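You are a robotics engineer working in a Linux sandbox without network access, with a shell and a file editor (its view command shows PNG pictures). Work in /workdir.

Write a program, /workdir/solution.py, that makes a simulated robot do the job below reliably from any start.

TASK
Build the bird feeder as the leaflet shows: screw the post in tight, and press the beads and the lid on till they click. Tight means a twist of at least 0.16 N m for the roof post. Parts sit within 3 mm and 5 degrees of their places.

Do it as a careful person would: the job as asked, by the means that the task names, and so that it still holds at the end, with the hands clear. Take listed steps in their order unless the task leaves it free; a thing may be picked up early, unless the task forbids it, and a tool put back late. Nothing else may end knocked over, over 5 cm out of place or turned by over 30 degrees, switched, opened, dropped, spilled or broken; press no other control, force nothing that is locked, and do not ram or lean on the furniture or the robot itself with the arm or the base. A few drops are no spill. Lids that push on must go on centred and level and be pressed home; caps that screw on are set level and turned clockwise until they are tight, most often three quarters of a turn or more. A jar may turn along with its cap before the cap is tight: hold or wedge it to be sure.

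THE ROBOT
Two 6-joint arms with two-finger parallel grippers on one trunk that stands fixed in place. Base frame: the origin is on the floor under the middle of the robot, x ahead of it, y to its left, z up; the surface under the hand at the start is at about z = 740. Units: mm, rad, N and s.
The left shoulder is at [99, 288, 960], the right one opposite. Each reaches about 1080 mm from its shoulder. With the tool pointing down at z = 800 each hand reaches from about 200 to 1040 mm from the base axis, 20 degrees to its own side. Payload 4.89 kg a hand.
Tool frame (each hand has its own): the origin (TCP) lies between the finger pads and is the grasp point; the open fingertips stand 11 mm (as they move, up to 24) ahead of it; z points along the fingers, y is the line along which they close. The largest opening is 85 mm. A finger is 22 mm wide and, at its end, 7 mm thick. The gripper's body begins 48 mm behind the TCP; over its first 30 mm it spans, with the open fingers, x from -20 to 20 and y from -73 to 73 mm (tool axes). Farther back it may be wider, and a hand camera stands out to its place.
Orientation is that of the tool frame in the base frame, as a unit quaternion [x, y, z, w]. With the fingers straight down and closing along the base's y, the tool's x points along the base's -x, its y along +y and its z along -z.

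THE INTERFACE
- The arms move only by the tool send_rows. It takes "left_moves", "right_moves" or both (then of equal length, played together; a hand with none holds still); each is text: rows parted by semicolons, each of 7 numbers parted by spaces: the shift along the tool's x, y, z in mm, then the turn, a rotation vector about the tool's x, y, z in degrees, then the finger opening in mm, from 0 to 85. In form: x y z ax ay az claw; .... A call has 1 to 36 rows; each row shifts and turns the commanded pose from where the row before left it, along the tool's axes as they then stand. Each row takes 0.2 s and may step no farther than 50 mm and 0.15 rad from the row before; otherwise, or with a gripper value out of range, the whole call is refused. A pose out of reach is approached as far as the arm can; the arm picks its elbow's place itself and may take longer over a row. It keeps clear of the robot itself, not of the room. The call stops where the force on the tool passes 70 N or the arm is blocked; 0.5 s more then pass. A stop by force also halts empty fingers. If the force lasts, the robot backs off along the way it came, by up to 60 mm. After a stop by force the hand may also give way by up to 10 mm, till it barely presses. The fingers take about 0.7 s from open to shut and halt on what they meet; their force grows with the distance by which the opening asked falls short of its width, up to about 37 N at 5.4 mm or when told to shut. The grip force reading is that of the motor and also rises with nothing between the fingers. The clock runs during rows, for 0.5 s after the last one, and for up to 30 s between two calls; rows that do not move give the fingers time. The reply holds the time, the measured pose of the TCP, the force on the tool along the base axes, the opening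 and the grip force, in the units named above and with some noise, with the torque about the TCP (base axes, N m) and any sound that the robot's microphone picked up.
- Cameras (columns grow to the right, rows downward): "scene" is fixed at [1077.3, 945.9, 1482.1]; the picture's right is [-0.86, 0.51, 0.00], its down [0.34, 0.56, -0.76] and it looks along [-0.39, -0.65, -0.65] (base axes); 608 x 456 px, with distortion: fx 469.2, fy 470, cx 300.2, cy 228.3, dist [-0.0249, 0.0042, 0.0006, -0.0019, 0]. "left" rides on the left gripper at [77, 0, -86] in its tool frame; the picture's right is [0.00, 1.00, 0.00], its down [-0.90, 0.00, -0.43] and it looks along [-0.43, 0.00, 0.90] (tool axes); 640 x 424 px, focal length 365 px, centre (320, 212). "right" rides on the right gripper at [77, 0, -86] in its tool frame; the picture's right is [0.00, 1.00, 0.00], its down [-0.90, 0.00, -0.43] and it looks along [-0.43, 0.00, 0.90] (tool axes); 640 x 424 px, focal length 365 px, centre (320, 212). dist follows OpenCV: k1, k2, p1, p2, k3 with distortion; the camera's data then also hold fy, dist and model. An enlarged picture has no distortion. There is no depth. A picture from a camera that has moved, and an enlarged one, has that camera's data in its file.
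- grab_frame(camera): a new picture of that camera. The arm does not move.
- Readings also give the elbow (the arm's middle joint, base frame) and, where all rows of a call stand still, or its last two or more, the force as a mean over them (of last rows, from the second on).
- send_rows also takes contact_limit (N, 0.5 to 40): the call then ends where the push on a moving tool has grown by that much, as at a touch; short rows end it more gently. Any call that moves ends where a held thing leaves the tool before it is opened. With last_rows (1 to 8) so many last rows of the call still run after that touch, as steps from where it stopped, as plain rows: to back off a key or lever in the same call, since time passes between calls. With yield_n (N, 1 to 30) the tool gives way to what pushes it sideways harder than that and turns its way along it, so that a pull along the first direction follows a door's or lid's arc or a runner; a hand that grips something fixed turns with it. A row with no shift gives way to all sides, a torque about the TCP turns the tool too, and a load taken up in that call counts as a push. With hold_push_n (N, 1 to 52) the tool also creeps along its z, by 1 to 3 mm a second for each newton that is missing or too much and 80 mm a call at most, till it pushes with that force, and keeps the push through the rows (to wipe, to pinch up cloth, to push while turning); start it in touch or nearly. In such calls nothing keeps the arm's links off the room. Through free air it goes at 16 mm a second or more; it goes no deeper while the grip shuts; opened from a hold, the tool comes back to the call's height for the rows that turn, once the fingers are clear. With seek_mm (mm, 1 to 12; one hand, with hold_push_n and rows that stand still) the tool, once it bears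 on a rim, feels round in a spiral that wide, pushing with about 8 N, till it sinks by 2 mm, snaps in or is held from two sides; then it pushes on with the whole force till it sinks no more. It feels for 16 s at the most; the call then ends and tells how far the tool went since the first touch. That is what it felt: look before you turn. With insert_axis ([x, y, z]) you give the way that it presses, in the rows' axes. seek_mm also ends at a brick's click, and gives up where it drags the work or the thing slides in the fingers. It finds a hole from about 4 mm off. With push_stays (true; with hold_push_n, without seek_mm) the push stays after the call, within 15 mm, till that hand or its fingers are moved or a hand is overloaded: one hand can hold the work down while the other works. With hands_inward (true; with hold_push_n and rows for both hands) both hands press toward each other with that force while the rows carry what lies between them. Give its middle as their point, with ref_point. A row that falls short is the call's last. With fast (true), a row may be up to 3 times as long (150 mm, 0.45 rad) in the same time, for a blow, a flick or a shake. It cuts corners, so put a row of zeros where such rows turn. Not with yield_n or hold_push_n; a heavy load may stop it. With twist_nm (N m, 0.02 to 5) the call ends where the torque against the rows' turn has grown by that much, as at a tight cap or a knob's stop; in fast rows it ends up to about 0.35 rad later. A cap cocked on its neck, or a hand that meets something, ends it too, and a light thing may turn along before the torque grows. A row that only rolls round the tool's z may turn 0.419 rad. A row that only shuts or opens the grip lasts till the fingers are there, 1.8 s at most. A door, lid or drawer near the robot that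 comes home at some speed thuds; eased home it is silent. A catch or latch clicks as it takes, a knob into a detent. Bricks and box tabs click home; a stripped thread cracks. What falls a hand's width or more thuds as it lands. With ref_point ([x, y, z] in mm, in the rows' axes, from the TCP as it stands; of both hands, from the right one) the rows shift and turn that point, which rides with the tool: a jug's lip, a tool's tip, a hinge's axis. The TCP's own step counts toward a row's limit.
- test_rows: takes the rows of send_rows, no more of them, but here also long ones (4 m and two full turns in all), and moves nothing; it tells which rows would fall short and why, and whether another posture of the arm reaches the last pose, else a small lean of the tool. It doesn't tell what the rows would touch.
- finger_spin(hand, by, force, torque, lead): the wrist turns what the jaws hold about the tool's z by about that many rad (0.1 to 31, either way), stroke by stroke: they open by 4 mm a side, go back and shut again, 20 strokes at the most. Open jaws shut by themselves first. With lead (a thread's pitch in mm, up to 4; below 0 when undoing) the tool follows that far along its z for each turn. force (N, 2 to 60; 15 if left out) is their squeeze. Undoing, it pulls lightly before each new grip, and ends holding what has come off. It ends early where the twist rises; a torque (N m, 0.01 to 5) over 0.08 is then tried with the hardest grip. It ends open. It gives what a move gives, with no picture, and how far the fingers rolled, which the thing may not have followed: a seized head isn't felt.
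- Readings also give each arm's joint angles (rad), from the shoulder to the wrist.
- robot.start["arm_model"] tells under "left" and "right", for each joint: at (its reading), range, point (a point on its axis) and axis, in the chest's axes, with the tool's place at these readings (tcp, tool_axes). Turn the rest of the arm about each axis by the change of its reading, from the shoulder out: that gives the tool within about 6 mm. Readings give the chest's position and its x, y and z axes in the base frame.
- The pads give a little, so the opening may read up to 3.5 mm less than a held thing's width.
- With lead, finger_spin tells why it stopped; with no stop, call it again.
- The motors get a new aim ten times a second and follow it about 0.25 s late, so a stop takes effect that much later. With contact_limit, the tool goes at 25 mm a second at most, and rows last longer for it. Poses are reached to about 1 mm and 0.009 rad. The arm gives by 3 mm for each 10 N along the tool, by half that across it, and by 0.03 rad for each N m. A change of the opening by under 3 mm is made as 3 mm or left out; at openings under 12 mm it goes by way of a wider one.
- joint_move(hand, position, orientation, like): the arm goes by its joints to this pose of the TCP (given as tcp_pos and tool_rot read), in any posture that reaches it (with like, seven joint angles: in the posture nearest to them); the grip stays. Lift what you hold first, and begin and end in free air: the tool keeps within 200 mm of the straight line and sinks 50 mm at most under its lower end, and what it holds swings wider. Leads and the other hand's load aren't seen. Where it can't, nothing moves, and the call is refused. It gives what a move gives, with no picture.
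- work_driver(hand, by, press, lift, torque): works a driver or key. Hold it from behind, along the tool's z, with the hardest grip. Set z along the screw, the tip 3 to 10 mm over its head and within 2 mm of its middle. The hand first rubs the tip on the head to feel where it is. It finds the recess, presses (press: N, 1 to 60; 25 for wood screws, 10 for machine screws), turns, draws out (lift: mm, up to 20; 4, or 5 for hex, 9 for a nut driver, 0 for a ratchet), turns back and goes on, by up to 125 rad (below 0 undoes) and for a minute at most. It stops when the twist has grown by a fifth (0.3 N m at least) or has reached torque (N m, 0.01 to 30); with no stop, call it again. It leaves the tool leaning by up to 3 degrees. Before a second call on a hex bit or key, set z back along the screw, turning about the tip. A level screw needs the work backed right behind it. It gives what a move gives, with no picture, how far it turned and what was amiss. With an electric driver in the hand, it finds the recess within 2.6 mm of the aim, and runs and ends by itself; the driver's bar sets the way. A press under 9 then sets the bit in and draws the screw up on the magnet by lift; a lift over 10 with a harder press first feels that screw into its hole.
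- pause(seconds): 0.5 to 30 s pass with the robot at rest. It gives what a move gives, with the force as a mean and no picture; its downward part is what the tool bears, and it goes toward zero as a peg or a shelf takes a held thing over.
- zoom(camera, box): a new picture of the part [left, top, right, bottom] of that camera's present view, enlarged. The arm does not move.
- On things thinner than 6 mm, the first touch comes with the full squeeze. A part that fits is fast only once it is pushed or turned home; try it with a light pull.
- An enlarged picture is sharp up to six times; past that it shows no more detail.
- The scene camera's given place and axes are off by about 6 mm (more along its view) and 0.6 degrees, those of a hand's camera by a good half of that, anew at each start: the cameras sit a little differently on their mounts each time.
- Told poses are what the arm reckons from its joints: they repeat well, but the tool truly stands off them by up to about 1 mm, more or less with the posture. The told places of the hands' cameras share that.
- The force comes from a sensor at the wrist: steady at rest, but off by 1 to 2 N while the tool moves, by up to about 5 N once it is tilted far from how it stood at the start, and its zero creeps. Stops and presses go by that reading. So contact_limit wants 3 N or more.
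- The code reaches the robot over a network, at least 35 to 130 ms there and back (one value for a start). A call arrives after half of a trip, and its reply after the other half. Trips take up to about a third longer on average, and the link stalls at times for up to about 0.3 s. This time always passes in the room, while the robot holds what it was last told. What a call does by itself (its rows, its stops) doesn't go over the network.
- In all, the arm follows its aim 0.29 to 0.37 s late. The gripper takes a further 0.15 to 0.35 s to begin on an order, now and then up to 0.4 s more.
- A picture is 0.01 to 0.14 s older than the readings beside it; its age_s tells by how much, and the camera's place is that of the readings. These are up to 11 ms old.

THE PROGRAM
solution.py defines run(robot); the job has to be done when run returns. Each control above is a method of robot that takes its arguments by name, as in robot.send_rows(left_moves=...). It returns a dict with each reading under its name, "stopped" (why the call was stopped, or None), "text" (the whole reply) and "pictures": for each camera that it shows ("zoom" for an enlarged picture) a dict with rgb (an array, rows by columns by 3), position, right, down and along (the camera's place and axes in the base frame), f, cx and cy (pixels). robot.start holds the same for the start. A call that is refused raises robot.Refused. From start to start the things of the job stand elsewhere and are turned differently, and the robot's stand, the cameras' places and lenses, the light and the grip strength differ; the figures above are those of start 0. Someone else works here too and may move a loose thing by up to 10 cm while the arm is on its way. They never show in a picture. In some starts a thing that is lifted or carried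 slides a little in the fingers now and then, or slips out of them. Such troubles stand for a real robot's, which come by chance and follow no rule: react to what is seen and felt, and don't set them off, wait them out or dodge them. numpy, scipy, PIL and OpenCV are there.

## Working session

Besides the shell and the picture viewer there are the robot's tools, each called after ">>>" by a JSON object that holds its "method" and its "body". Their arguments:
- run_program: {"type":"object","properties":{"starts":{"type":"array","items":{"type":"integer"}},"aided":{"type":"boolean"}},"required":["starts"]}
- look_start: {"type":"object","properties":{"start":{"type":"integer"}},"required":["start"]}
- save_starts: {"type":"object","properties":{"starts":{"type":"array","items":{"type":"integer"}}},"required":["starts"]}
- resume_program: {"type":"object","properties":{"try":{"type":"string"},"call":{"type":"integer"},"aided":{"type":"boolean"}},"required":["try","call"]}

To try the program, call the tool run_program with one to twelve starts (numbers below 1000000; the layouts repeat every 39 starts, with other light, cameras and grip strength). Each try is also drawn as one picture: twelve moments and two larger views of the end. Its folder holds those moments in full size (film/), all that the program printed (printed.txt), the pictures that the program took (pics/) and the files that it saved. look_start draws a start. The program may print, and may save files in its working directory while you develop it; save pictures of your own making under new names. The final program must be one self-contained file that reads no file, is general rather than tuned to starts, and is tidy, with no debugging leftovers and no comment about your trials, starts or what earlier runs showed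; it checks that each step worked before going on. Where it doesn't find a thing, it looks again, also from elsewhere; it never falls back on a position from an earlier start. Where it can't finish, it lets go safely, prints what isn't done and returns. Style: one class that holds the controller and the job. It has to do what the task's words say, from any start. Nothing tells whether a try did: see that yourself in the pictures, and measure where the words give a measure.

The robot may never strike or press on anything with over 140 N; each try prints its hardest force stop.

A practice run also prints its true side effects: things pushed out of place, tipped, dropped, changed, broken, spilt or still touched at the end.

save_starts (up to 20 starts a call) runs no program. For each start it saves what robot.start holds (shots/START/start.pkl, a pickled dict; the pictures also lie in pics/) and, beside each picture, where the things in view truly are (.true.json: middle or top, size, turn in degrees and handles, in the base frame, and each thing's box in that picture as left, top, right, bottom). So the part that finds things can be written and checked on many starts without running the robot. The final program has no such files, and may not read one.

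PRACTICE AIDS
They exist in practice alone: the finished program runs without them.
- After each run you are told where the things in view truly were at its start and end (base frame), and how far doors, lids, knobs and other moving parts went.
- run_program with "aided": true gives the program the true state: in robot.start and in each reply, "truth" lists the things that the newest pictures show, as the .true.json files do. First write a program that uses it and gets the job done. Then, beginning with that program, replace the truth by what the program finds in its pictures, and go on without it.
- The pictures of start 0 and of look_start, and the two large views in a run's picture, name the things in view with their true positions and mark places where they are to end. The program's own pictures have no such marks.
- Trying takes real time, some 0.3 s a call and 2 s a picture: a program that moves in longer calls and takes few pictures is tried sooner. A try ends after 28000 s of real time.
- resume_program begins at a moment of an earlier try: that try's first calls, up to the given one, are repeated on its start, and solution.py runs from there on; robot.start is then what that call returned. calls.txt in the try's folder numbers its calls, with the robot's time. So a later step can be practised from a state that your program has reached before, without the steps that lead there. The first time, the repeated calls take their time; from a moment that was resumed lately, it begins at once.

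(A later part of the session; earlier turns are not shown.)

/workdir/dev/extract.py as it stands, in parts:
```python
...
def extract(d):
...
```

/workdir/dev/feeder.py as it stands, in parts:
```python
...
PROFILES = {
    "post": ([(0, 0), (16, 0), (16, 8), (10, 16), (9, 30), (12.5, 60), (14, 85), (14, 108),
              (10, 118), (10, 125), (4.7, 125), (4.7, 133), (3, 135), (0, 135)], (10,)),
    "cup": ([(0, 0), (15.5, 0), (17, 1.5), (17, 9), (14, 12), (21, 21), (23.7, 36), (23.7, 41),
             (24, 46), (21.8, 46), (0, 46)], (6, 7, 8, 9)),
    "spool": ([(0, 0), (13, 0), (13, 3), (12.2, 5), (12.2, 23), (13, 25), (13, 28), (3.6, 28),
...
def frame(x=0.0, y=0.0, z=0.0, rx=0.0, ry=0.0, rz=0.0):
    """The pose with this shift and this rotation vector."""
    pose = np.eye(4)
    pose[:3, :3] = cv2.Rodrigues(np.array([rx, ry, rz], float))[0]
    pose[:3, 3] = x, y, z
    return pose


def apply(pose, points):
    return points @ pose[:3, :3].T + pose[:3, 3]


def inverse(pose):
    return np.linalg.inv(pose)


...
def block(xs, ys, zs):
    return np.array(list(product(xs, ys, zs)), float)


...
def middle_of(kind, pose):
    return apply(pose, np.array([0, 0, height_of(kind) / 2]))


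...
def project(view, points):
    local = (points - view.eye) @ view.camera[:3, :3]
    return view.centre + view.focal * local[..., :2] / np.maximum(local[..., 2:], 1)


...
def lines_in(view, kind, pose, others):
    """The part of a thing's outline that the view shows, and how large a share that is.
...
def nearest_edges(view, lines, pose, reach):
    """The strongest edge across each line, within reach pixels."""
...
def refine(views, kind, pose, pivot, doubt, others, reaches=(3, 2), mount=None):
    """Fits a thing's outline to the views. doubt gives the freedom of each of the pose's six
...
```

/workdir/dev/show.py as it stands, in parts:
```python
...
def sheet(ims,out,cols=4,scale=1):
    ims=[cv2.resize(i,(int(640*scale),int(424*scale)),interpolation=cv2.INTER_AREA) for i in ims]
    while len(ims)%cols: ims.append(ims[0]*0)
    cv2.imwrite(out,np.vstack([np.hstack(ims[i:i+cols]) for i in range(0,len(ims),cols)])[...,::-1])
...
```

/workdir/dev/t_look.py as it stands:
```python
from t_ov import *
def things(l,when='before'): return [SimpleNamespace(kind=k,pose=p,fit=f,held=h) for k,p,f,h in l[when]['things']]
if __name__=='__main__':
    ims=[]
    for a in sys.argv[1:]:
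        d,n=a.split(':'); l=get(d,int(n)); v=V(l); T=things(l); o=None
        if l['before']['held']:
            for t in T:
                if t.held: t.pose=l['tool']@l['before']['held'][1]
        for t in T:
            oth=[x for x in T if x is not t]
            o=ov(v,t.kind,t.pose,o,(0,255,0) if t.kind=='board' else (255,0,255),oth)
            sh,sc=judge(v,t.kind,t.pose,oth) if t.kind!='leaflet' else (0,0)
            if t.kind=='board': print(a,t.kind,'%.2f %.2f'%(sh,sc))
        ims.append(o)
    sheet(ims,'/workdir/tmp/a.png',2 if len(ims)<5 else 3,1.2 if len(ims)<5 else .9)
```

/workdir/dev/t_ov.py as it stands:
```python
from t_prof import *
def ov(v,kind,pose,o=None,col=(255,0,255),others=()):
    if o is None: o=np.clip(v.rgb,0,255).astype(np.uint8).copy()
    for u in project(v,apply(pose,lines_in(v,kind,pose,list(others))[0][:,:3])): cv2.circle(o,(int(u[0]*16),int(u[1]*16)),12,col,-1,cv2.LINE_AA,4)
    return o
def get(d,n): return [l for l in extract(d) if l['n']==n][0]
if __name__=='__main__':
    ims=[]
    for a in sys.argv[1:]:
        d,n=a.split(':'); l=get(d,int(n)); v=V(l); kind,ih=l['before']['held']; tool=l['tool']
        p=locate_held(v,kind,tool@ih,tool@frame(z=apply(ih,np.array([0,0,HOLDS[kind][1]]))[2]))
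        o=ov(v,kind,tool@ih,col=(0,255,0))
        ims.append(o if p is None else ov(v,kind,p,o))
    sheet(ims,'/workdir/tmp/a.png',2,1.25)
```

```bash
cd /workdir/dev; cat > t_bead.py <<'E'
from t_look import *
from scipy.optimize import least_squares
L=[l for l in extract('018_start0') if l['by']=='measure_hold' and l['before']['held'][0]=='bead']
sel=[l for l in L if l['n'] in (278,300,391,401,424,439,444,532)]+L[-1:]+L[-8:-7]
data=[];ims=[]
for l in sel:
    v=V(l); m=((v.hue>35)&(v.hue<68)&(v.saturation>.45)).astype(np.uint8)
    m=cv2.morphologyEx(m,cv2.MORPH_OPEN,np.ones((45,45),np.uint8))|0
    m0=((v.hue>35)&(v.hue<68)&(v.saturation>.4)).astype(np.uint8)&cv2.dilate(m,np.ones((41,41)))
    m0=cv2.morphologyEx(m0,cv2.MORPH_OPEN,cv2.getStructuringElement(cv2.MORPH_ELLIPSE,(61,61)))
    c=max(cv2.findContours(m0,cv2.RETR_EXTERNAL,cv2.CHAIN_APPROX_NONE)[0],key=len)[:,0].astype(float)
    ims.append(np.clip(v.rgb*1.3,0,255).astype(np.uint8))
sheet(ims[:9],'/workdir/tmp/a.png',3,.9); print([l['n'] for l in sel])
E
python3 t_bead.py
```

```text
[278, 391, 401, 424, 439, 444, 532, 649, 603]
```

View /workdir/tmp/a.png

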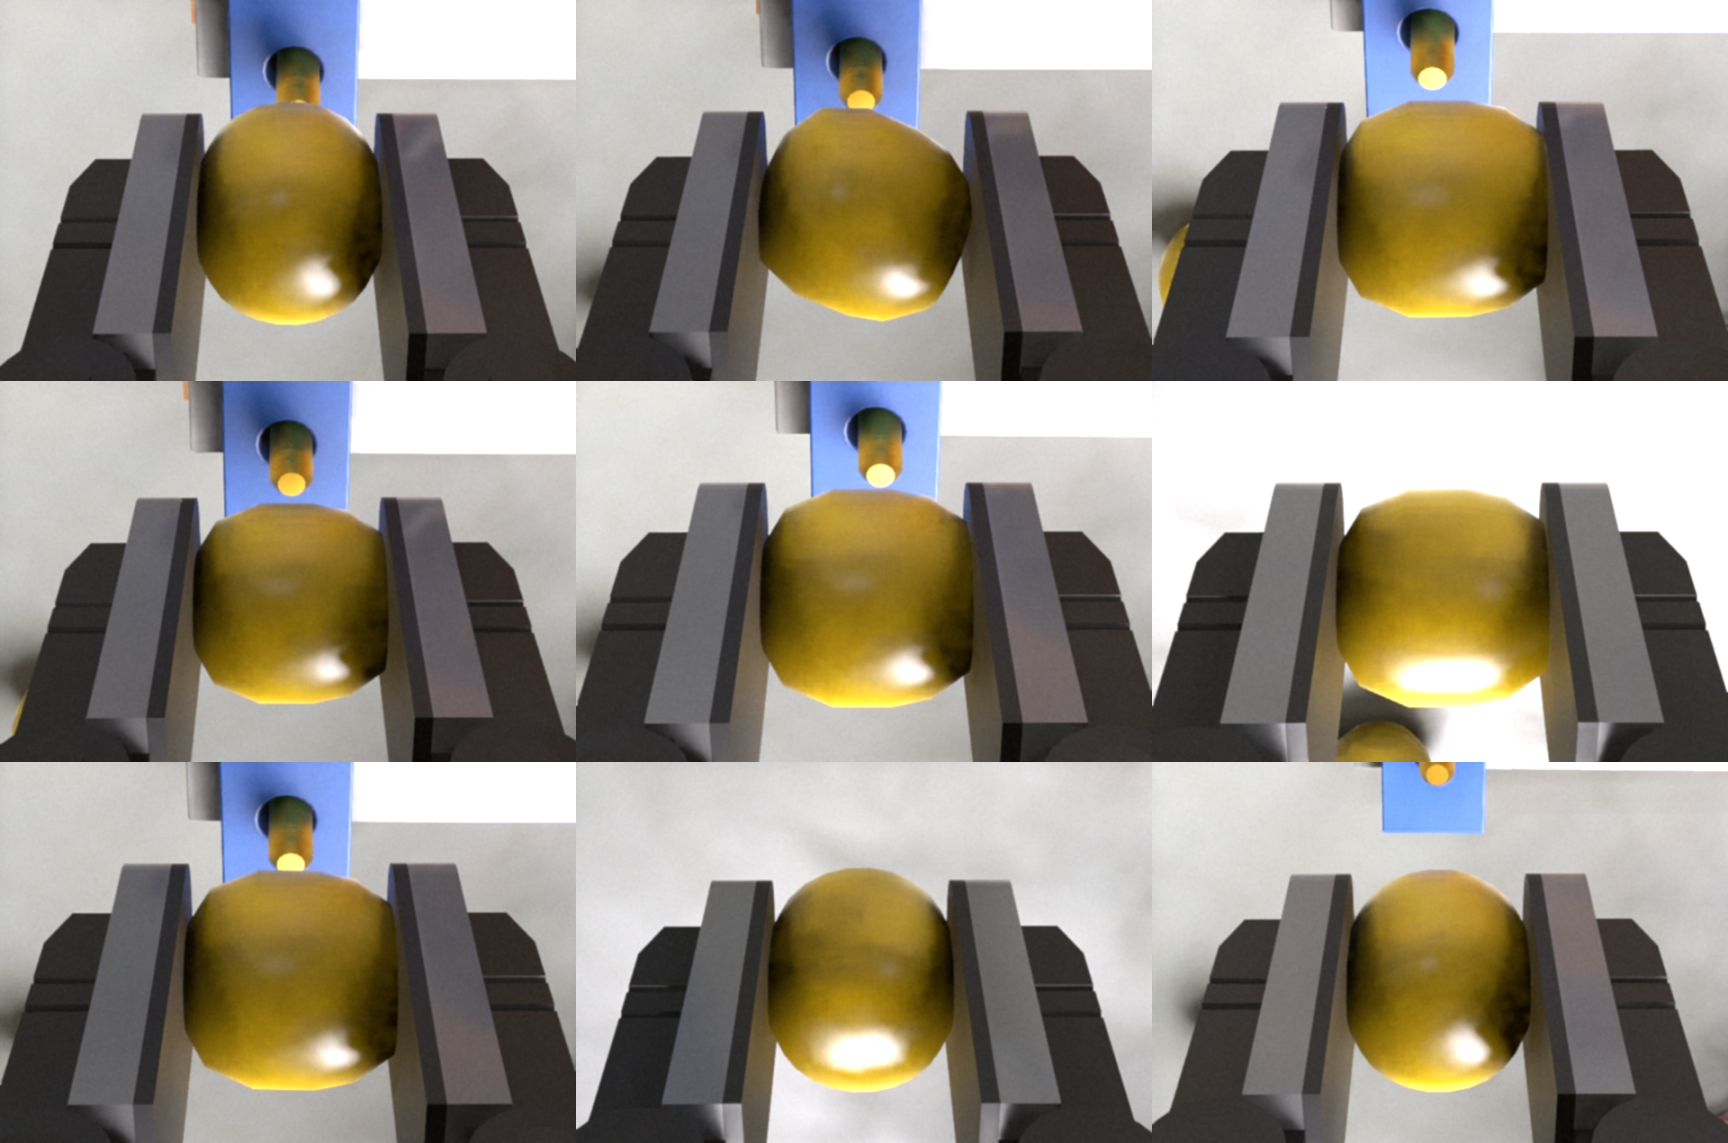

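```bash
cd /workdir/dev; cat > t_bead.py <<'E'
from t_look import *
import feeder
from scipy.optimize import least_squares
L=[l for l in extract('018_start0') if l['by']=='measure_hold' and l['before']['held'][0]=='bead']
sel=[l for l in L if l['n'] in (278,401,424,439,444,532,649,603)]
Vs=[V(l) for l in sel]
def prof(q): return [(0,0),(q[0],0),(11,q[1]),(11,q[2]),(q[3],q[4]),(q[5],22),(0,22)]
q=np.array([8,8,14,9,19,5.])
poses=[]
for l,v in zip(sel,Vs):
    p=l['tool']@l['before']['held'][1]; m=middle_of('bead',p)
    if l['n'] not in(278,649,603):
        p=frame(*m)@np.block([[l['tool'][:3,:3],np.zeros((3,1))],[np.zeros((1,3)),np.ones((1,1))]])@frame(rx=np.pi/2)@frame(z=-11)
    poses.append(p)
def fit(q,first=False):
    feeder.PROFILES['bead']=(prof(q),()); tot=0
    for i,v in enumerate(Vs):
        piv=frame(*middle_of('bead',poses[i])); 
        p=refine([v],'bead',poses[i],piv,[3,3,3,.05,.05,.05],[],(20,10,5,3) if first else (3,2))[0]
        if first: poses[i]=p
        Ls=lines_in(v,'bead',p,[])[0]; P,px,N=nearest_edges(v,Ls,p,3)
        e=((project(v,apply(p,P))-px)*N).sum(1); tot+=(np.minimum(e**2,4).sum()+4*(len(Ls)-len(e)))/len(Ls)
    return tot/len(Vs)
best=fit(q,True); print(best)
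for step in(.5,.25):
  for it in range(2):
    for k in range(6):
        for s in(1,-1):
            r=q.copy(); r[k]+=s*step; c=fit(r)
            if c<best: best,q=c,r
    best=fit(q,True); print(q,best)
sheet([ov(v,'bead',p) for v,p in list(zip(Vs,poses))[:6]],'/workdir/tmp/a.png',3,.8)
for l,p in zip(sel,poses): print(l['n'],apply(inverse(l['tool']),middle_of('bead',p)).round(1))
E
python3 t_bead.py
```

```text
1.6274341315435241
[ 8.5  8.  14.   9.  19.   4.5] 1.3876148416443395
[ 9.   8.  14.   9.  19.   4.5] 1.2231806399191645
[ 9.    7.75 14.    9.   19.    4.25] 1.3023503577214117
[ 9.    7.75 14.    9.   19.    4.25] 1.17658406120696
278 [ 2.2  0.2 15. ]
401 [ 1.7  0.  15.8]
424 [ 0.1 -0.  16.3]
439 [ 0.2 -0.  16.9]
444 [-0.1 -0.1 17.2]
532 [ 0.  -0.  16.8]
603 [ 1.5  0.2 14.3]
649 [ 1.8  0.3 15.9]
```

View /workdir/tmp/a.png

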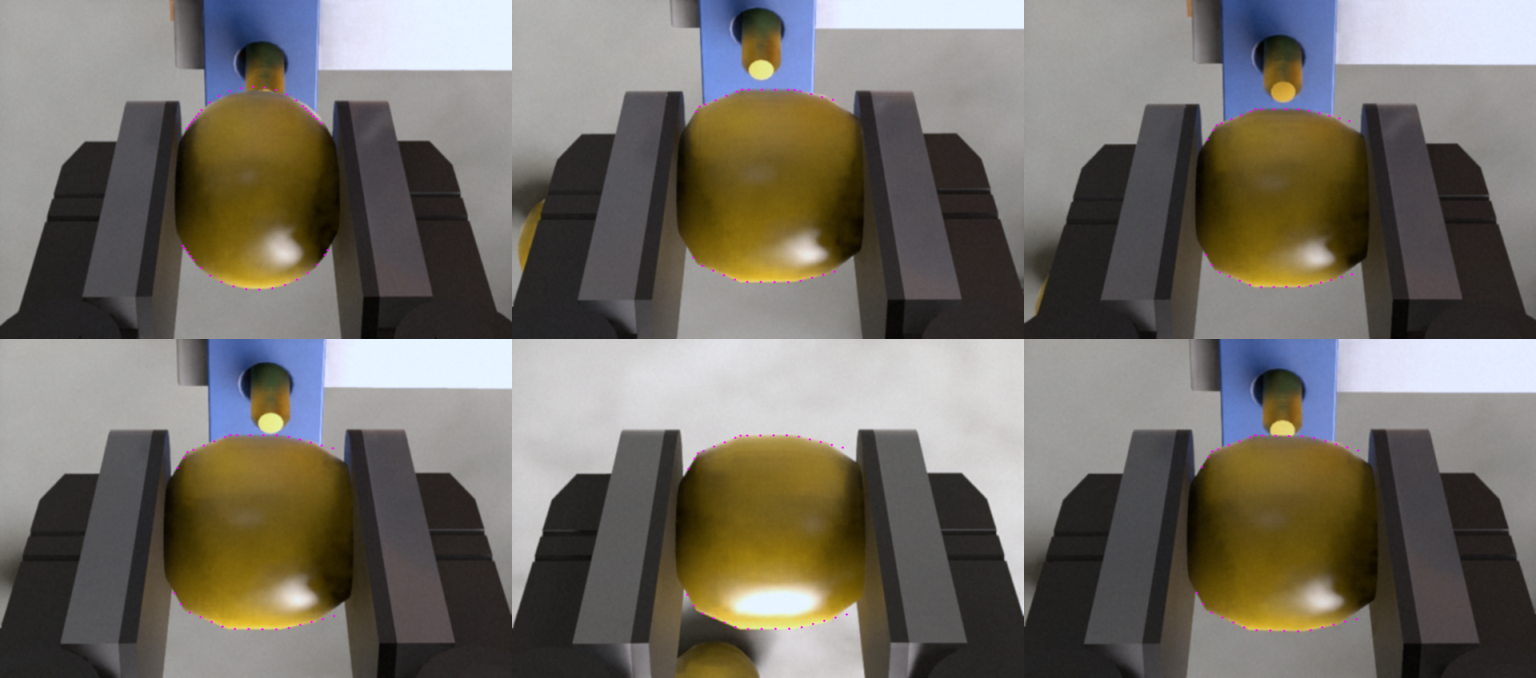

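```bash
cd /workdir && ls && wc -l src/* dev/*.py && cat src/p1_geometry.py
```

```text
build.py
dev
dump.py
mont.py
pics
runs
shots
solution.py
src
start0
tmp
      0 src/__pycache__
    319 src/p1_geometry.py
    507 src/p2_vision.py
    359 src/p3_job.py
    401 src/p4_work.py
     99 dev/base0.py
     19 dev/data.py
      5 dev/ed.py
     28 dev/extract.py
   1586 dev/feeder.py
     69 dev/fit0.py
     80 dev/harness.py
     18 dev/kin.py
     23 dev/m_board.py
     60 dev/m_lathe.py
     22 dev/m_leaf.py
     11 dev/m_lid.py
     21 dev/m_prof.py
      5 dev/pic.py
      8 dev/replay.py
      8 dev/show.py
     33 dev/t_bead.py
     25 dev/t_board.py
     18 dev/t_close.py
     20 dev/t_col.py
     35 dev/t_det.py
     20 dev/t_geo.py
     23 dev/t_held.py
     16 dev/t_look.py
     14 dev/t_ov.py
     22 dev/t_prof.py
      2 dev/t_x.py
   3876 totalwc: src/__pycache__: Is a directory
```

```bash
cd /workdir && cat src/p2_vision.py
```

```text
# ---------------------------------------------------------------- pictures

# Hue (degrees) and saturation of each part, once the table has been balanced to grey.
COLOURS = {"post": (-20, 13, 0.4, 1), "bead": (39, 68, 0.4, 1), "board": (14, 39, 0.14, 0.7),
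           "spool": (14, 42, 0.12, 0.7), "cup": (20, 48, 0.15, 0.7), "lid": (180, 215, 0.1, 0.65),
           "short rail": (210, 240, 0.25, 1), "long rail": (-60, 300, 0, 0.2)}
# The least score (see judge) at which a thing counts as seen.
GOOD_FIT = {"board": 0.42, "post": 0.4, "cup": 0.32, "spool": 0.36, "long rail": 0.46,
            "short rail": 0.42, "bead": 0.36, "lid": 0.4}


def white_balance(rgb):
    """The colour of the pale surfaces in a picture."""
    pixels = cv2.blur(rgb, (5, 5)).reshape(-1, 3) + 1.0
    bright = pixels.max(1)
    pale = pixels[(pixels.min(1) > 0.75 * bright) & (bright > 80) & (bright < 245)]
    return np.median(pale / pale.mean(1, keepdims=True), 0) if len(pale) > 500 else np.ones(3)


def make_view(picture, tool, opening, white, mount):
    """A picture with its camera's pose and what the searches below need of it."""
    told = np.eye(4)
    axes = np.column_stack([picture["right"], picture["down"], picture["along"]])
    told[:3] = np.column_stack([Rotation.from_matrix(axes).as_matrix(), picture["position"]])
    rgb = cv2.GaussianBlur((picture["rgb"] / white).astype(np.float32), (0, 0), 0.8)
    hue, saturation, _ = cv2.split(cv2.cvtColor(rgb / 255, cv2.COLOR_RGB2HSV))
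    view = SimpleNamespace(rgb=rgb, hue=(hue + 60) % 360 - 60, saturation=saturation, slopes={},
                           told=told, told_focal=picture["f"], tool=tool, opening=int(opening),
                           centre=np.array([picture["cx"], picture["cy"]]) - 0.5)
    return remount(view, mount)


def remount(view, mount):
    """The view with its camera's shift, turn and focal length corrected."""
    camera = view.told @ frame(*mount[:6])
    return SimpleNamespace(**{**vars(view), "camera": camera, "eye": camera[:3, 3],
                              "focal": view.told_focal * (1 + mount[6])})


def imagined_view(tool, opening):
    """What the hand's camera would take in from this tool pose."""
    camera = tool @ CAMERA
    return SimpleNamespace(camera=camera, eye=camera[:3, 3], focal=FOCAL, centre=PICTURE / 2,
                           tool=tool, opening=int(opening))


def project(view, points):
    local = (points - view.eye) @ view.camera[:3, :3]
    return view.centre + view.focal * local[..., :2] / np.maximum(local[..., 2:], 1)


def sight(view, pixels):
    flat = (np.asarray(pixels, float) - view.centre) / view.focal
    return np.concatenate([flat, np.ones_like(flat[..., :1])], -1) @ view.camera[:3, :3].T


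def on_level(view, pixels, height):
    """Where the pixels lie if they show something this high over the table."""
    rays = sight(view, pixels)
    return view.eye + rays * (TABLE + height - view.eye[2]) / np.minimum(rays[..., 2:], -0.05)


def pixel_size(view, point):
    return max((point - view.eye) @ view.camera[:3, 2], 20) / view.focal


def sample(image, pixels):
    grid = pixels.astype(np.float32)
    return cv2.remap(image, grid[..., 0], grid[..., 1], cv2.INTER_LINEAR,
                     borderMode=cv2.BORDER_REPLICATE)


def visible(view, points, others):
    """Which points are in the picture and behind neither the fingers nor the other things."""
    pixels = project(view, points)
    seen = ((pixels > 4) & (pixels < PICTURE - 5)).all(1)
    solids = [(view.tool, hulls("gripper", view.opening)[:5])]
    for pose, planes in solids + [(other.pose, hulls(other.kind)) for other in others]:
        if seen.any():
            back = inverse(pose)
            seen[seen] = ~shaded(apply(back, points[seen]), apply(back, view.eye), planes, 1.5)
    return seen


def behind(thing, point, eye):
    """Whether a point lies in a thing or, as seen from eye, behind it."""
    back = inverse(thing.pose)
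    solids = hulls(thing.kind)[:1 if thing.kind == "board" else None]
    return shaded(apply(back, point[None]), apply(back, eye), solids, 3)[0]


def among(thing, things):
    return any(thing is other for other in things)


def coloured(view, kind):
    first, last, least, most = COLOURS[kind]
    return ((view.hue >= first) & (view.hue <= last) & (view.saturation >= least)
            & (view.saturation <= most) & (view.rgb.max(2) > 30))


# ---------------------------------------------------------------- outlines and how they fit

def ring(x, y, z, radius, count):
    angles = np.arange(count) * 2 * np.pi / count
    out = np.column_stack([np.cos(angles), np.sin(angles), 0 * angles])
    return np.hstack([[x, y, z] + radius * out, np.cross([0, 0, 1], out)])


def edge(start, end, count):
    start, end = np.array(start, float), np.array(end, float)
    points = start + np.outer((np.arange(count) + 0.5) / count, end - start)
    return np.hstack([points, np.tile(unit(end - start), (count, 1))])


def turned_outline(profile, rings, eye):
    """The rings and the silhouette of a turned shape as seen from eye."""
    profile = np.array(profile, float)
    steps = np.diff(profile, axis=0)
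    normals = unit(steps[:, ::-1] * [1, -1])
    spacing = np.sqrt(profile.max()) / 3
    lines = []
    for i, (radius, z) in enumerate(profile[1:-1], 1):
        circle = ring(0, 0, z, radius, int(np.clip(2 * np.pi * radius / spacing, 12, 90)))
        towards = (eye - circle[:, :3])
        local = np.column_stack([(towards[:, :2] * circle[:, :2]).sum(1) / radius, towards[:, 2]])
        below, above = local @ normals[i - 1] > 0, local @ normals[i] > 0
        lines.append(circle[below | above if i in rings else below ^ above])
    reach, bearing = np.hypot(*eye[:2]) + 1e-6, np.arctan2(eye[1], eye[0])
    for start, step, normal in zip(profile, steps, normals):
        level = normal[0] * start[0] - normal[1] * (eye[2] - start[1])
        if abs(level) < abs(normal[0]) * reach:
            for angle in bearing + np.array([1, -1]) * np.arccos(level / (normal[0] * reach)):
                ends = [(r * np.cos(angle), r * np.sin(angle), z) for r, z in (start, start + step)]
                lines.append(edge(*ends, int(np.hypot(*step) / spacing) + 1))
    lines = np.vstack(lines)
    rays = lines[:, None, :3] + unit(eye - lines[:, None, :3]) * np.geomspace(1, 150, 40)[:, None]
    body = np.interp(rays[..., 2], profile[:, 1], profile[:, 0], 0, 0)
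    return lines[~(np.hypot(rays[..., 0], rays[..., 1]) < body - 0.15).any(1)]


def outline(kind, eye):
    """Points and directions, a row each, along the edges that a thing shows from eye."""
    if kind in PROFILES:
        return turned_outline(*PROFILES[kind], eye)
    if kind == "leaflet":
        sheet = pieces(kind)[0][[0, 1, 4, 3]]
        return np.vstack([edge(sheet[i], sheet[(i + 1) % 4], 40) for i in range(4)])
    length, width, height = BOXES[kind]
    half, middle = np.array(BOXES[kind]) / 2, np.array([0, 0, height / 2])
    facing = np.sign(eye - middle) * (np.abs(eye - middle) > half)
    lines = []
    for first, second in combinations(block((-1, 1), (-1, 1), (-1, 1)), 2):
        if (first != second).sum() == 1 and ((first == second) & (first == facing)).any():
            count = int(np.clip(np.abs(first - second) @ half / 1.5, 0, 28))
            lines.append(edge(middle + first * half, middle + second * half, count))
    if kind != "board":
        lines += [ring(x * RAIL_HOLES[kind], 0, height * (facing[2] > 0), 4, 20)
                  for x in (1, -1) if facing[2]]
        return np.vstack(lines)
    lines += [ring(*pocket, height, 18, 24) for pocket in POCKETS]
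    for dowel in DOWELS:
        side = unit(np.cross([0, 0, 1], eye - [*dowel, 0])) * 3
        lines += [edge([*dowel, low] + s, [*dowel, high] + s, 6) for s in (side, -side)
                  for low, high in ((height + 3, DOWEL_TOP - 10), (DOWEL_TOP - 8, DOWEL_TOP - 2))]
        lines.append(ring(*dowel, DOWEL_TOP, 1.8, 12))
    return np.vstack(lines)


def lines_in(view, kind, pose, others):
    """The part of a thing's outline that the view shows, and how large a share that is.
    The board's outline includes what is fitted to it."""
    lines = outline(kind, apply(inverse(pose), view.eye))
    riders = [other for other in others if kind == "board" and other.seat is not None]
    others = [other for other in others if not among(other, riders)]
    riders = [SimpleNamespace(kind=rider.kind, seat=rider.seat, pose=pose @ rider.seat)
              for rider in riders]
    seen = visible(view, apply(pose, lines[:, :3]), others + riders)
    for rider in riders:
        more = outline(rider.kind, apply(inverse(rider.pose), view.eye))
        more = more[::len(more) // 40 + 1]
        rest = others + [other for other in riders if other is not rider]
        seen = np.r_[seen, visible(view, apply(rider.pose, more[:, :3]), rest)]
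        more = np.hstack([apply(rider.seat, more[:, :3]), more[:, 3:] @ rider.seat[:3, :3].T])
        lines = np.vstack([lines, more])
    return lines[seen], seen.mean()


def trace(view, lines, poses):
    """The pixels of the lines and their normals in the picture, for one pose or many."""
    turns, shifts = np.swapaxes(poses[..., :3, :3], -1, -2), poses[..., None, :3, 3]
    pixels = project(view, lines[:, :3] @ turns + shifts)
    along = unit(project(view, (lines[:, :3] + 0.1 * lines[:, 3:]) @ turns + shifts) - pixels)
    return pixels, along[..., ::-1] * [1, -1]


def support(view, lines, poses, blur=1.0):
    """For each pose, how well (0 to 1) the picture's edges run along the lines."""
    if blur not in view.slopes:
        smooth = cv2.GaussianBlur(np.log(view.rgb + 15), (0, 0), 0.7 * blur)
        gx, gy = (cv2.Sobel(smooth, -1, *order, scale=blur / 8) for order in ((1, 0), (0, 1)))
        view.slopes[blur] = np.dstack([(g * h).sum(2) for g, h in ((gx, gx), (gx, gy), (gy, gy))])
    pixels, normals = trace(view, lines, poses)
    xx, xy, yy = np.moveaxis(sample(view.slopes[blur], pixels), -1, 0)
    nx, ny = np.moveaxis(normals, -1, 0)
    across = np.maximum(xx * nx * nx + 2 * xy * nx * ny + yy * ny * ny, 0)
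    along = np.sqrt(np.maximum(xx + yy - across, 0))
    strength = np.maximum(np.sqrt(across) - 2 * along, 0)
    return (strength / (strength + along + 0.02)).mean(-1)


def nearest_edges(view, lines, pose, reach):
    """The strongest edge across each line, within reach pixels."""
    pixels, normals = trace(view, lines, pose)
    steps = np.arange(-reach - 1, reach + 1.1, 0.5)
    probes = pixels[:, None] + steps[:, None] * normals[:, None]
    sideways = normals[:, None, ::-1] * [1, -1]
    profile = sum(sample(view.rgb, probes + k * sideways) for k in (-1, 0, 1)) / 3
    slope, steps = np.linalg.norm(profile[:, 2:] - profile[:, :-2], axis=2), steps[1:-1]
    best = (slope * (1 - 0.5 * (steps / reach) ** 2))[:, 1:-1].argmax(1) + 1
    before, peak, after = (slope[np.arange(len(best)), best + k] for k in (-1, 0, 1))
    offset = steps[best] + 0.25 * (before - after) / np.minimum(before - 2 * peak + after, -1e-6)
    good = (peak >= before) & (peak >= after) & (peak > 4)
    return lines[good, :3], (pixels + offset[:, None] * normals)[good], normals[good]


def shifted(pose, pivot, change):
    """The pose after a shift and a turn that are given in the pivot's frame."""
    return pivot @ frame(*change) @ inverse(pivot) @ pose


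def sweep(view, kind, pose, pivot, spread, others, branches=1):
    """The best pose on ever finer grids that start out as wide as spread. Of the first grid,
    so many of the best poses are followed up."""
    lines = lines_in(view, kind, pose, others)[0]
    if len(lines) < 12:
        return pose
    lines = lines[::len(lines) // 150 + 1]
    pixels = trace(view, lines, np.array([shifted(pose, pivot, change) for change in np.diag(spread)]))[0]
    width = np.percentile(np.linalg.norm(pixels - trace(view, lines, pose)[0], axis=2), 80, axis=1)
    step = 1.0
    while np.prod(2 * np.round(width / step) + 1) > 800 * branches:
        step *= 1.2
    counts = np.round(width / step).astype(int)
    cells = np.array(list(product(*(range(-n, n + 1) for n in counts))))
    grid = cells / np.maximum(counts, 1)
    changes = np.tile(np.eye(4), (len(grid), 1, 1))
    changes[:, :3, 3] = (grid * spread)[:, :3]
    changes[:, :3, :3] = Rotation.from_rotvec((grid * spread)[:, 3:]).as_matrix()
    poses = pivot @ changes @ inverse(pivot) @ pose
    scores = support(view, lines, poses, float(np.round(step))) * (1 - 0.04 * (grid**2).sum(1))
    if step < 1.5:
        return poses[scores.argmax()]
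    found = []
    for _ in range(branches):
        best = scores.argmax()
        scores[np.abs(cells - cells[best]).max(1) < 3] = 0
        found.append(sweep(view, kind, poses[best], pivot,
                           spread * np.minimum(1.5 * step / (width + 1e-9), 1), others))
    return max(found, key=lambda place: judge(view, kind, place, others)[1])


def refine(views, kind, pose, pivot, doubt, others, reaches=(3, 2), mount=None):
    """Fits a thing's outline to the views. doubt gives the freedom of each of the pose's six
    numbers and, with mount, that of the camera's seven too. Returns both."""
    doubt = np.array(doubt, float)
    free = np.flatnonzero(doubt)

    def unpack(values):
        change = np.zeros(len(doubt))
        change[free] = values * doubt[free]
        moved = views if mount is None else [remount(view, mount + change[6:]) for view in views]
        return shifted(pose, pivot, change[:6]), moved, change[6:]

    def misses(values):
        place, moved, _ = unpack(values)
        return np.concatenate([((project(view, apply(place, points)) - pixels) * normals).sum(1)
                               for view, (points, pixels, normals) in zip(moved, edges)])

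    values = np.zeros(len(free))
    for reach in reaches:
        place, moved, _ = unpack(values)
        shown = [lines_in(view, kind, place, others)[0] for view in moved]
        edges = [nearest_edges(view, lines, place, reach) if len(lines) else
                 (np.zeros((0, 3)), np.zeros((0, 2)), np.zeros((0, 2)))
                 for view, lines in zip(moved, shown)]
        for _ in range(5):
            miss = misses(values)
            slopes = np.column_stack([misses(values + nudge) - miss
                                      for nudge in 1e-4 * np.eye(len(free))]) / 1e-4
            weighted = slopes.T * 0.3 / (1 + (4 * miss / reach) ** 2)
            values = values - np.linalg.solve(weighted @ slopes + np.eye(len(free)),
                                              weighted @ miss + values)
    place, _, change = unpack(values)
    return place, None if mount is None else mount + change


def judge(view, kind, pose, others, colour=0.25):
    """How much of a thing the view should show at this pose, and how well it does (0 to 1).
    A wrong colour costs this share of the score; glare can wash it out."""
    lines, share = lines_in(view, kind, pose, others)
    if len(lines) < 12:
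        return 0.0, 0.0
    if kind in BOXES:
        length, width, height = BOXES[kind]
        spots = block(np.linspace(-0.3, 0.3, 9) * length, (-width / 5, width / 5), [height])
    else:
        radius, height = {"post": (4, 85), "cup": (13, 44), "spool": (8.5, 28), "bead": (5, 11),
                          "lid": (65, 12)}[kind]
        spots = ring(0, 0, height, radius, 16)[:, :3]
    spots = apply(pose, spots)
    spots = spots[visible(view, spots, [other for other in others if other.kind != "board"])]
    tint = 1.0
    if len(spots) > 3:
        u, v = project(view, spots).round().astype(int).T
        tint = min(coloured(view, kind)[v, u].mean() / 0.5, 1)
    return share, support(view, lines, pose[None])[0] * (1 - colour * (1 - tint))


def locate(view, kind, pose, slack, others):
    """The pose of a thing that rests within slack mm of where it is thought to be."""
    if kind in BOXES or kind == "post" and on_side(pose):
        swivel = min(slack / 70, 0.15)
    else:
        swivel = 0.4 * on_side(pose)
    found = []
    for turn in (0, np.pi) if on_side(pose) else (0,):
        pivot = frame(*middle_of(kind, pose))
        place = sweep(view, kind, shifted(pose, pivot, [0, 0, 0, 0, 0, turn]), pivot,
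                      np.array([slack, slack, 0, 0, 0, swivel]), others)
        pivot = frame(*middle_of(kind, place))
        found.append(refine([view], kind, place, pivot, [4, 4, 0, 0, 0, swivel], others)[0])
    return max(found, key=lambda place: judge(view, kind, place, others)[1])


def locate_held(view, kind, pose, grip):
    """The pose of a held part that may have slid between the fingers or swung round the grip."""
    along = apply(inverse(grip), view.eye)
    pivot = grip @ frame(ry=np.arctan2(along[0], along[2]))
    swing = 0.02 if kind == "bead" else 0.05
    doubt = [2, 0.5, 2, 0.005, swing, 0.005 * (kind in BOXES)]
    starts = pose, sweep(view, kind, pose, pivot, np.array([9, 0, 9, 0, 4 * swing, 0]), [], 3)
    fits = [refine([view], kind, start, pivot, doubt, [], (5, 3, 2))[0] for start in starts]
    scores = [judge(view, kind, fit, [])[1] for fit in fits]
    best = int(scores[1] > scores[0] + 0.06)
    return fits[best] if scores[best] > GOOD_FIT[kind] else None


# ---------------------------------------------------------------- finding things

def lying(kind, x, y, heading):
    """A turned part on its side, its middle over x, y and its top towards heading."""
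    height, slope = ON_SIDE[kind]
    return (frame(x, y, TABLE + height, rz=heading) @ frame(ry=np.pi / 2 + slope)
            @ frame(z=-height_of(kind) / 2))


def patches(view, kind, height, least):
    """The patches of a part's colour, as (middle, heading, length, width, border) at a height."""
    mask = cv2.morphologyEx(coloured(view, kind).astype(np.uint8), cv2.MORPH_OPEN,
                            np.ones((7, 7) if kind == "board" else (3, 3)))
    for contour in cv2.findContours(mask, cv2.RETR_LIST, cv2.CHAIN_APPROX_NONE)[0]:
        border = on_level(view, contour[:, 0], height)[:, :2].astype(np.float32)
        if cv2.contourArea(border) > least and cv2.contourArea(contour, True) < 0:
            middle, size, angle = cv2.minAreaRect(border)
            heading = (angle + 90 * (size[1] > size[0])) * DEG
            yield np.array(middle), heading, max(size), min(size), border


def peaks(image, size, least):
    rows, cols = np.nonzero((image > least) & (image >= cv2.dilate(image, np.ones((size, size)))))
    order = np.argsort(-image[rows, cols])[:80]
    return np.column_stack([cols, rows])[order]


def guesses(view):
    """Rough (kind, poses, slack) of what in a view looks like a part on the table."""
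    def flat(middle, heading=0.0):
        return frame(middle[0], middle[1], TABLE, rz=heading)

    for middle, heading, length, width, _ in patches(view, "board", 18, 14000):
        if length < 290 and width < 220:
            yield "board", [flat(middle, heading + turn) for turn in (0, np.pi / 2)], 35
    for middle, _, length, _, _ in patches(view, "lid", 10, 5000):
        if length < 210:
            yield "lid", [flat(middle)], 45
    for middle, heading, length, _, border in patches(view, "post", 14, 600):
        if length < 400:
            foot = border[np.linalg.norm(border - view.eye[:2], axis=1).argmin()]
            standing = flat(foot + 16 * unit(middle - foot))
            yield "post", [standing, lying("post", *middle, heading)], 15
    for middle, heading, length, width, _ in patches(view, "short rail", 10, 1200):
        if length < 165 and width < 40:
            along = np.array([np.cos(heading), np.sin(heading)]) * (142 - length) / 2
            yield "short rail", [flat(middle + k * along, heading) for k in (1, -1)], 7
    for middle, _, length, width, _ in patches(view, "bead", 11, 130):
        if length < 48 and width < 32:
            yield "bead", [flat(middle)], 5
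    scale = pixel_size(view, on_level(view, view.centre, 20))
    grey = np.log(view.rgb.max(2) + 15)
    size = int(8 / scale) * 2 + 1
    dark = cv2.morphologyEx(grey, cv2.MORPH_BLACKHAT, np.ones((size, size)))
    seeds = cv2.GaussianBlur(np.minimum(dark, 0.4) * coloured(view, "cup"), (0, 0), 11 / scale)
    for pixel in peaks(seeds, 2 * size + 1, 0.07)[:8]:
        yield "cup", [flat(on_level(view, pixel, 44))], 10
    spots = peaks(cv2.GaussianBlur(dark, (0, 0), 2 / scale), size, 0.25)
    holes = []
    for pixel in spots:
        for kind, height in (("spool", 28), ("long rail", 12)):
            place = on_level(view, pixel, height)
            around = project(view, ring(*place, 7.5, 12)[:, :3])[None]
            if ((sample(grey, around) > grey[pixel[1], pixel[0]] + 0.2).mean() > 0.9
                    and sample(coloured(view, kind).astype(np.float32), around).mean() > 0.55):
                if kind == "spool":
                    yield kind, [flat(place)], 4
                else:
                    holes.append(place)
    for a, b in combinations(holes, 2):
        if abs(np.linalg.norm(b - a) - 2 * RAIL_HOLES["long rail"]) < 8:
            yield "long rail", [flat((a + b) / 2, np.arctan2(*(b - a)[1::-1]))], 3


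def landmarks(view):
    """The rays to a view's SIFT features, and their descriptors."""
    grey = cv2.equalizeHist(np.clip(view.rgb.mean(2), 0, 255).astype(np.uint8))
    points, descriptors = cv2.SIFT_create(1500, contrastThreshold=0.02).detectAndCompute(grey, None)
    return unit(sight(view, np.array([point.pt for point in points]).reshape(-1, 2))), descriptors


def triangulate(first, second):
    """The points in space that two views both show."""
    (rays, marks), (other_rays, other_marks) = first.landmarks, second.landmarks
    base = second.eye - first.eye
    if min(len(rays), len(other_rays)) < 2 or np.linalg.norm(base) < 50:
        return np.zeros((0, 3))
    pairs = [(best.queryIdx, best.trainIdx)
             for best, next_best in cv2.BFMatcher().knnMatch(marks, other_marks, 2)
             if best.distance < 0.8 * next_best.distance]
    i, j = np.array(pairs, int).reshape(-1, 2).T
    normals = np.cross(rays[i], other_rays[j])
    sines = np.linalg.norm(normals, axis=1) + 1e-9
    lengths = (np.cross(base, other_rays[j]) * normals).sum(1) / sines**2
    good = (sines > 0.12) & (np.abs(normals @ base) / sines < 6) & (lengths > 150)
    return (first.eye + lengths[:, None] * rays[i])[good]


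def fit_leaflet(cloud, views):
    """The leaflet's pose from points in space, and the share of its width that they cover."""
    height = cloud[:, 2] - TABLE
    cloud = cloud[(height > 30) & (height < LEAFLET_HEIGHT)]
    setback = (cloud[:, 2] - TABLE) * LEAFLET_SLOPE
    best = np.zeros(len(cloud), bool), 0.0, 0.0
    for heading in np.arange(0, 360) * DEG if len(cloud) else ():
        depth = cloud[:, :2] @ [np.cos(heading), np.sin(heading)] - setback
        ordered = np.sort(depth)
        start = ordered[(np.searchsorted(ordered, ordered + 10) - np.arange(len(depth))).argmax()]
        on_sheet = (depth >= start) & (depth < start + 10)
        if on_sheet.sum() > best[0].sum():
            best = on_sheet, heading, start + 5
    on_sheet, heading, depth = best
    if on_sheet.sum() < 25 or np.std(cloud[on_sheet, 2]) < 20:
        return None, 0.0
    left, right = np.percentile(cloud[on_sheet, :2] @ [-np.sin(heading), np.cos(heading)], [2, 98])
    pose = frame(rz=heading) @ frame(depth, (left + right) / 2, TABLE)
    slack = max(LEAFLET_WIDTH - (right - left), 30) / 2
    poses = np.array([pose @ frame(y=y) for y in np.arange(-slack, slack, 2)])
    shown = [(view, lines_in(view, "leaflet", pose, [])[0]) for view in views]
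    scores = sum((support(view, lines, poses, 3.0) * len(lines) for view, lines in shown
                  if len(lines)), np.zeros(len(poses)))
    return poses[scores.argmax()], (right - left) / LEAFLET_WIDTH


# ---------------------------------------------------------------- grasps

def grasps(kind, leans):
    """(cost, tool pose in the part's frame) of the ways to hold a part, the handiest first."""
    width, height, floor = HOLDS[kind]
    offsets = {"long rail": (0, 25, -25, 42, -42, 55, -55), "short rail": (0, 18, -18, 32, -32),
               "post": (0,)}
    found = []
    for lean, offset in product(np.array(leans) * DEG, offsets.get(kind, (0, 5, -5))):
        depth = (height - floor - 11 * abs(np.sin(lean))) / np.cos(lean)
        hold = pointing((offset, 0, height), 0, lean) @ frame(z=max(depth, -2) - fingertip(width))
        found.append((2 * lean**2 + abs(lean) + abs(offset) / (80 if kind in BOXES else 3), hold))
    return sorted(found, key=lambda grasp: grasp[0])


def side_grasps(kind, slants):
    """The same for a turned part on its side, the tool slanting this far from the part's axis."""
    width = HOLDS[kind][0]
    height = HOLDS[kind][1] if kind in ("post", "cup") else height_of(kind) / 2
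    found = []
    for slant in np.array(slants) * DEG:
        depth = (width / 2 - 2.5 - 11 * np.cos(slant)) / abs(np.sin(slant))
        if kind != "post":
            depth = min(depth, (height - 2.5 - 11 * abs(np.sin(slant))) / max(np.cos(slant), 0.1))
        hold = pointing((0, 0, height), 0, slant) @ frame(z=depth - fingertip(width))
        found.append((abs(abs(slant) - 45 * DEG), hold))
    return sorted(found, key=lambda grasp: grasp[0])


def like_poses(kind, pose):
    """The poses that look the same as this one and leave the fingers' line level."""
    count = 24 if kind in PROFILES and not on_side(pose) else 2
    return [pose @ frame(rz=2 * np.pi * k / count) for k in range(count)]
```

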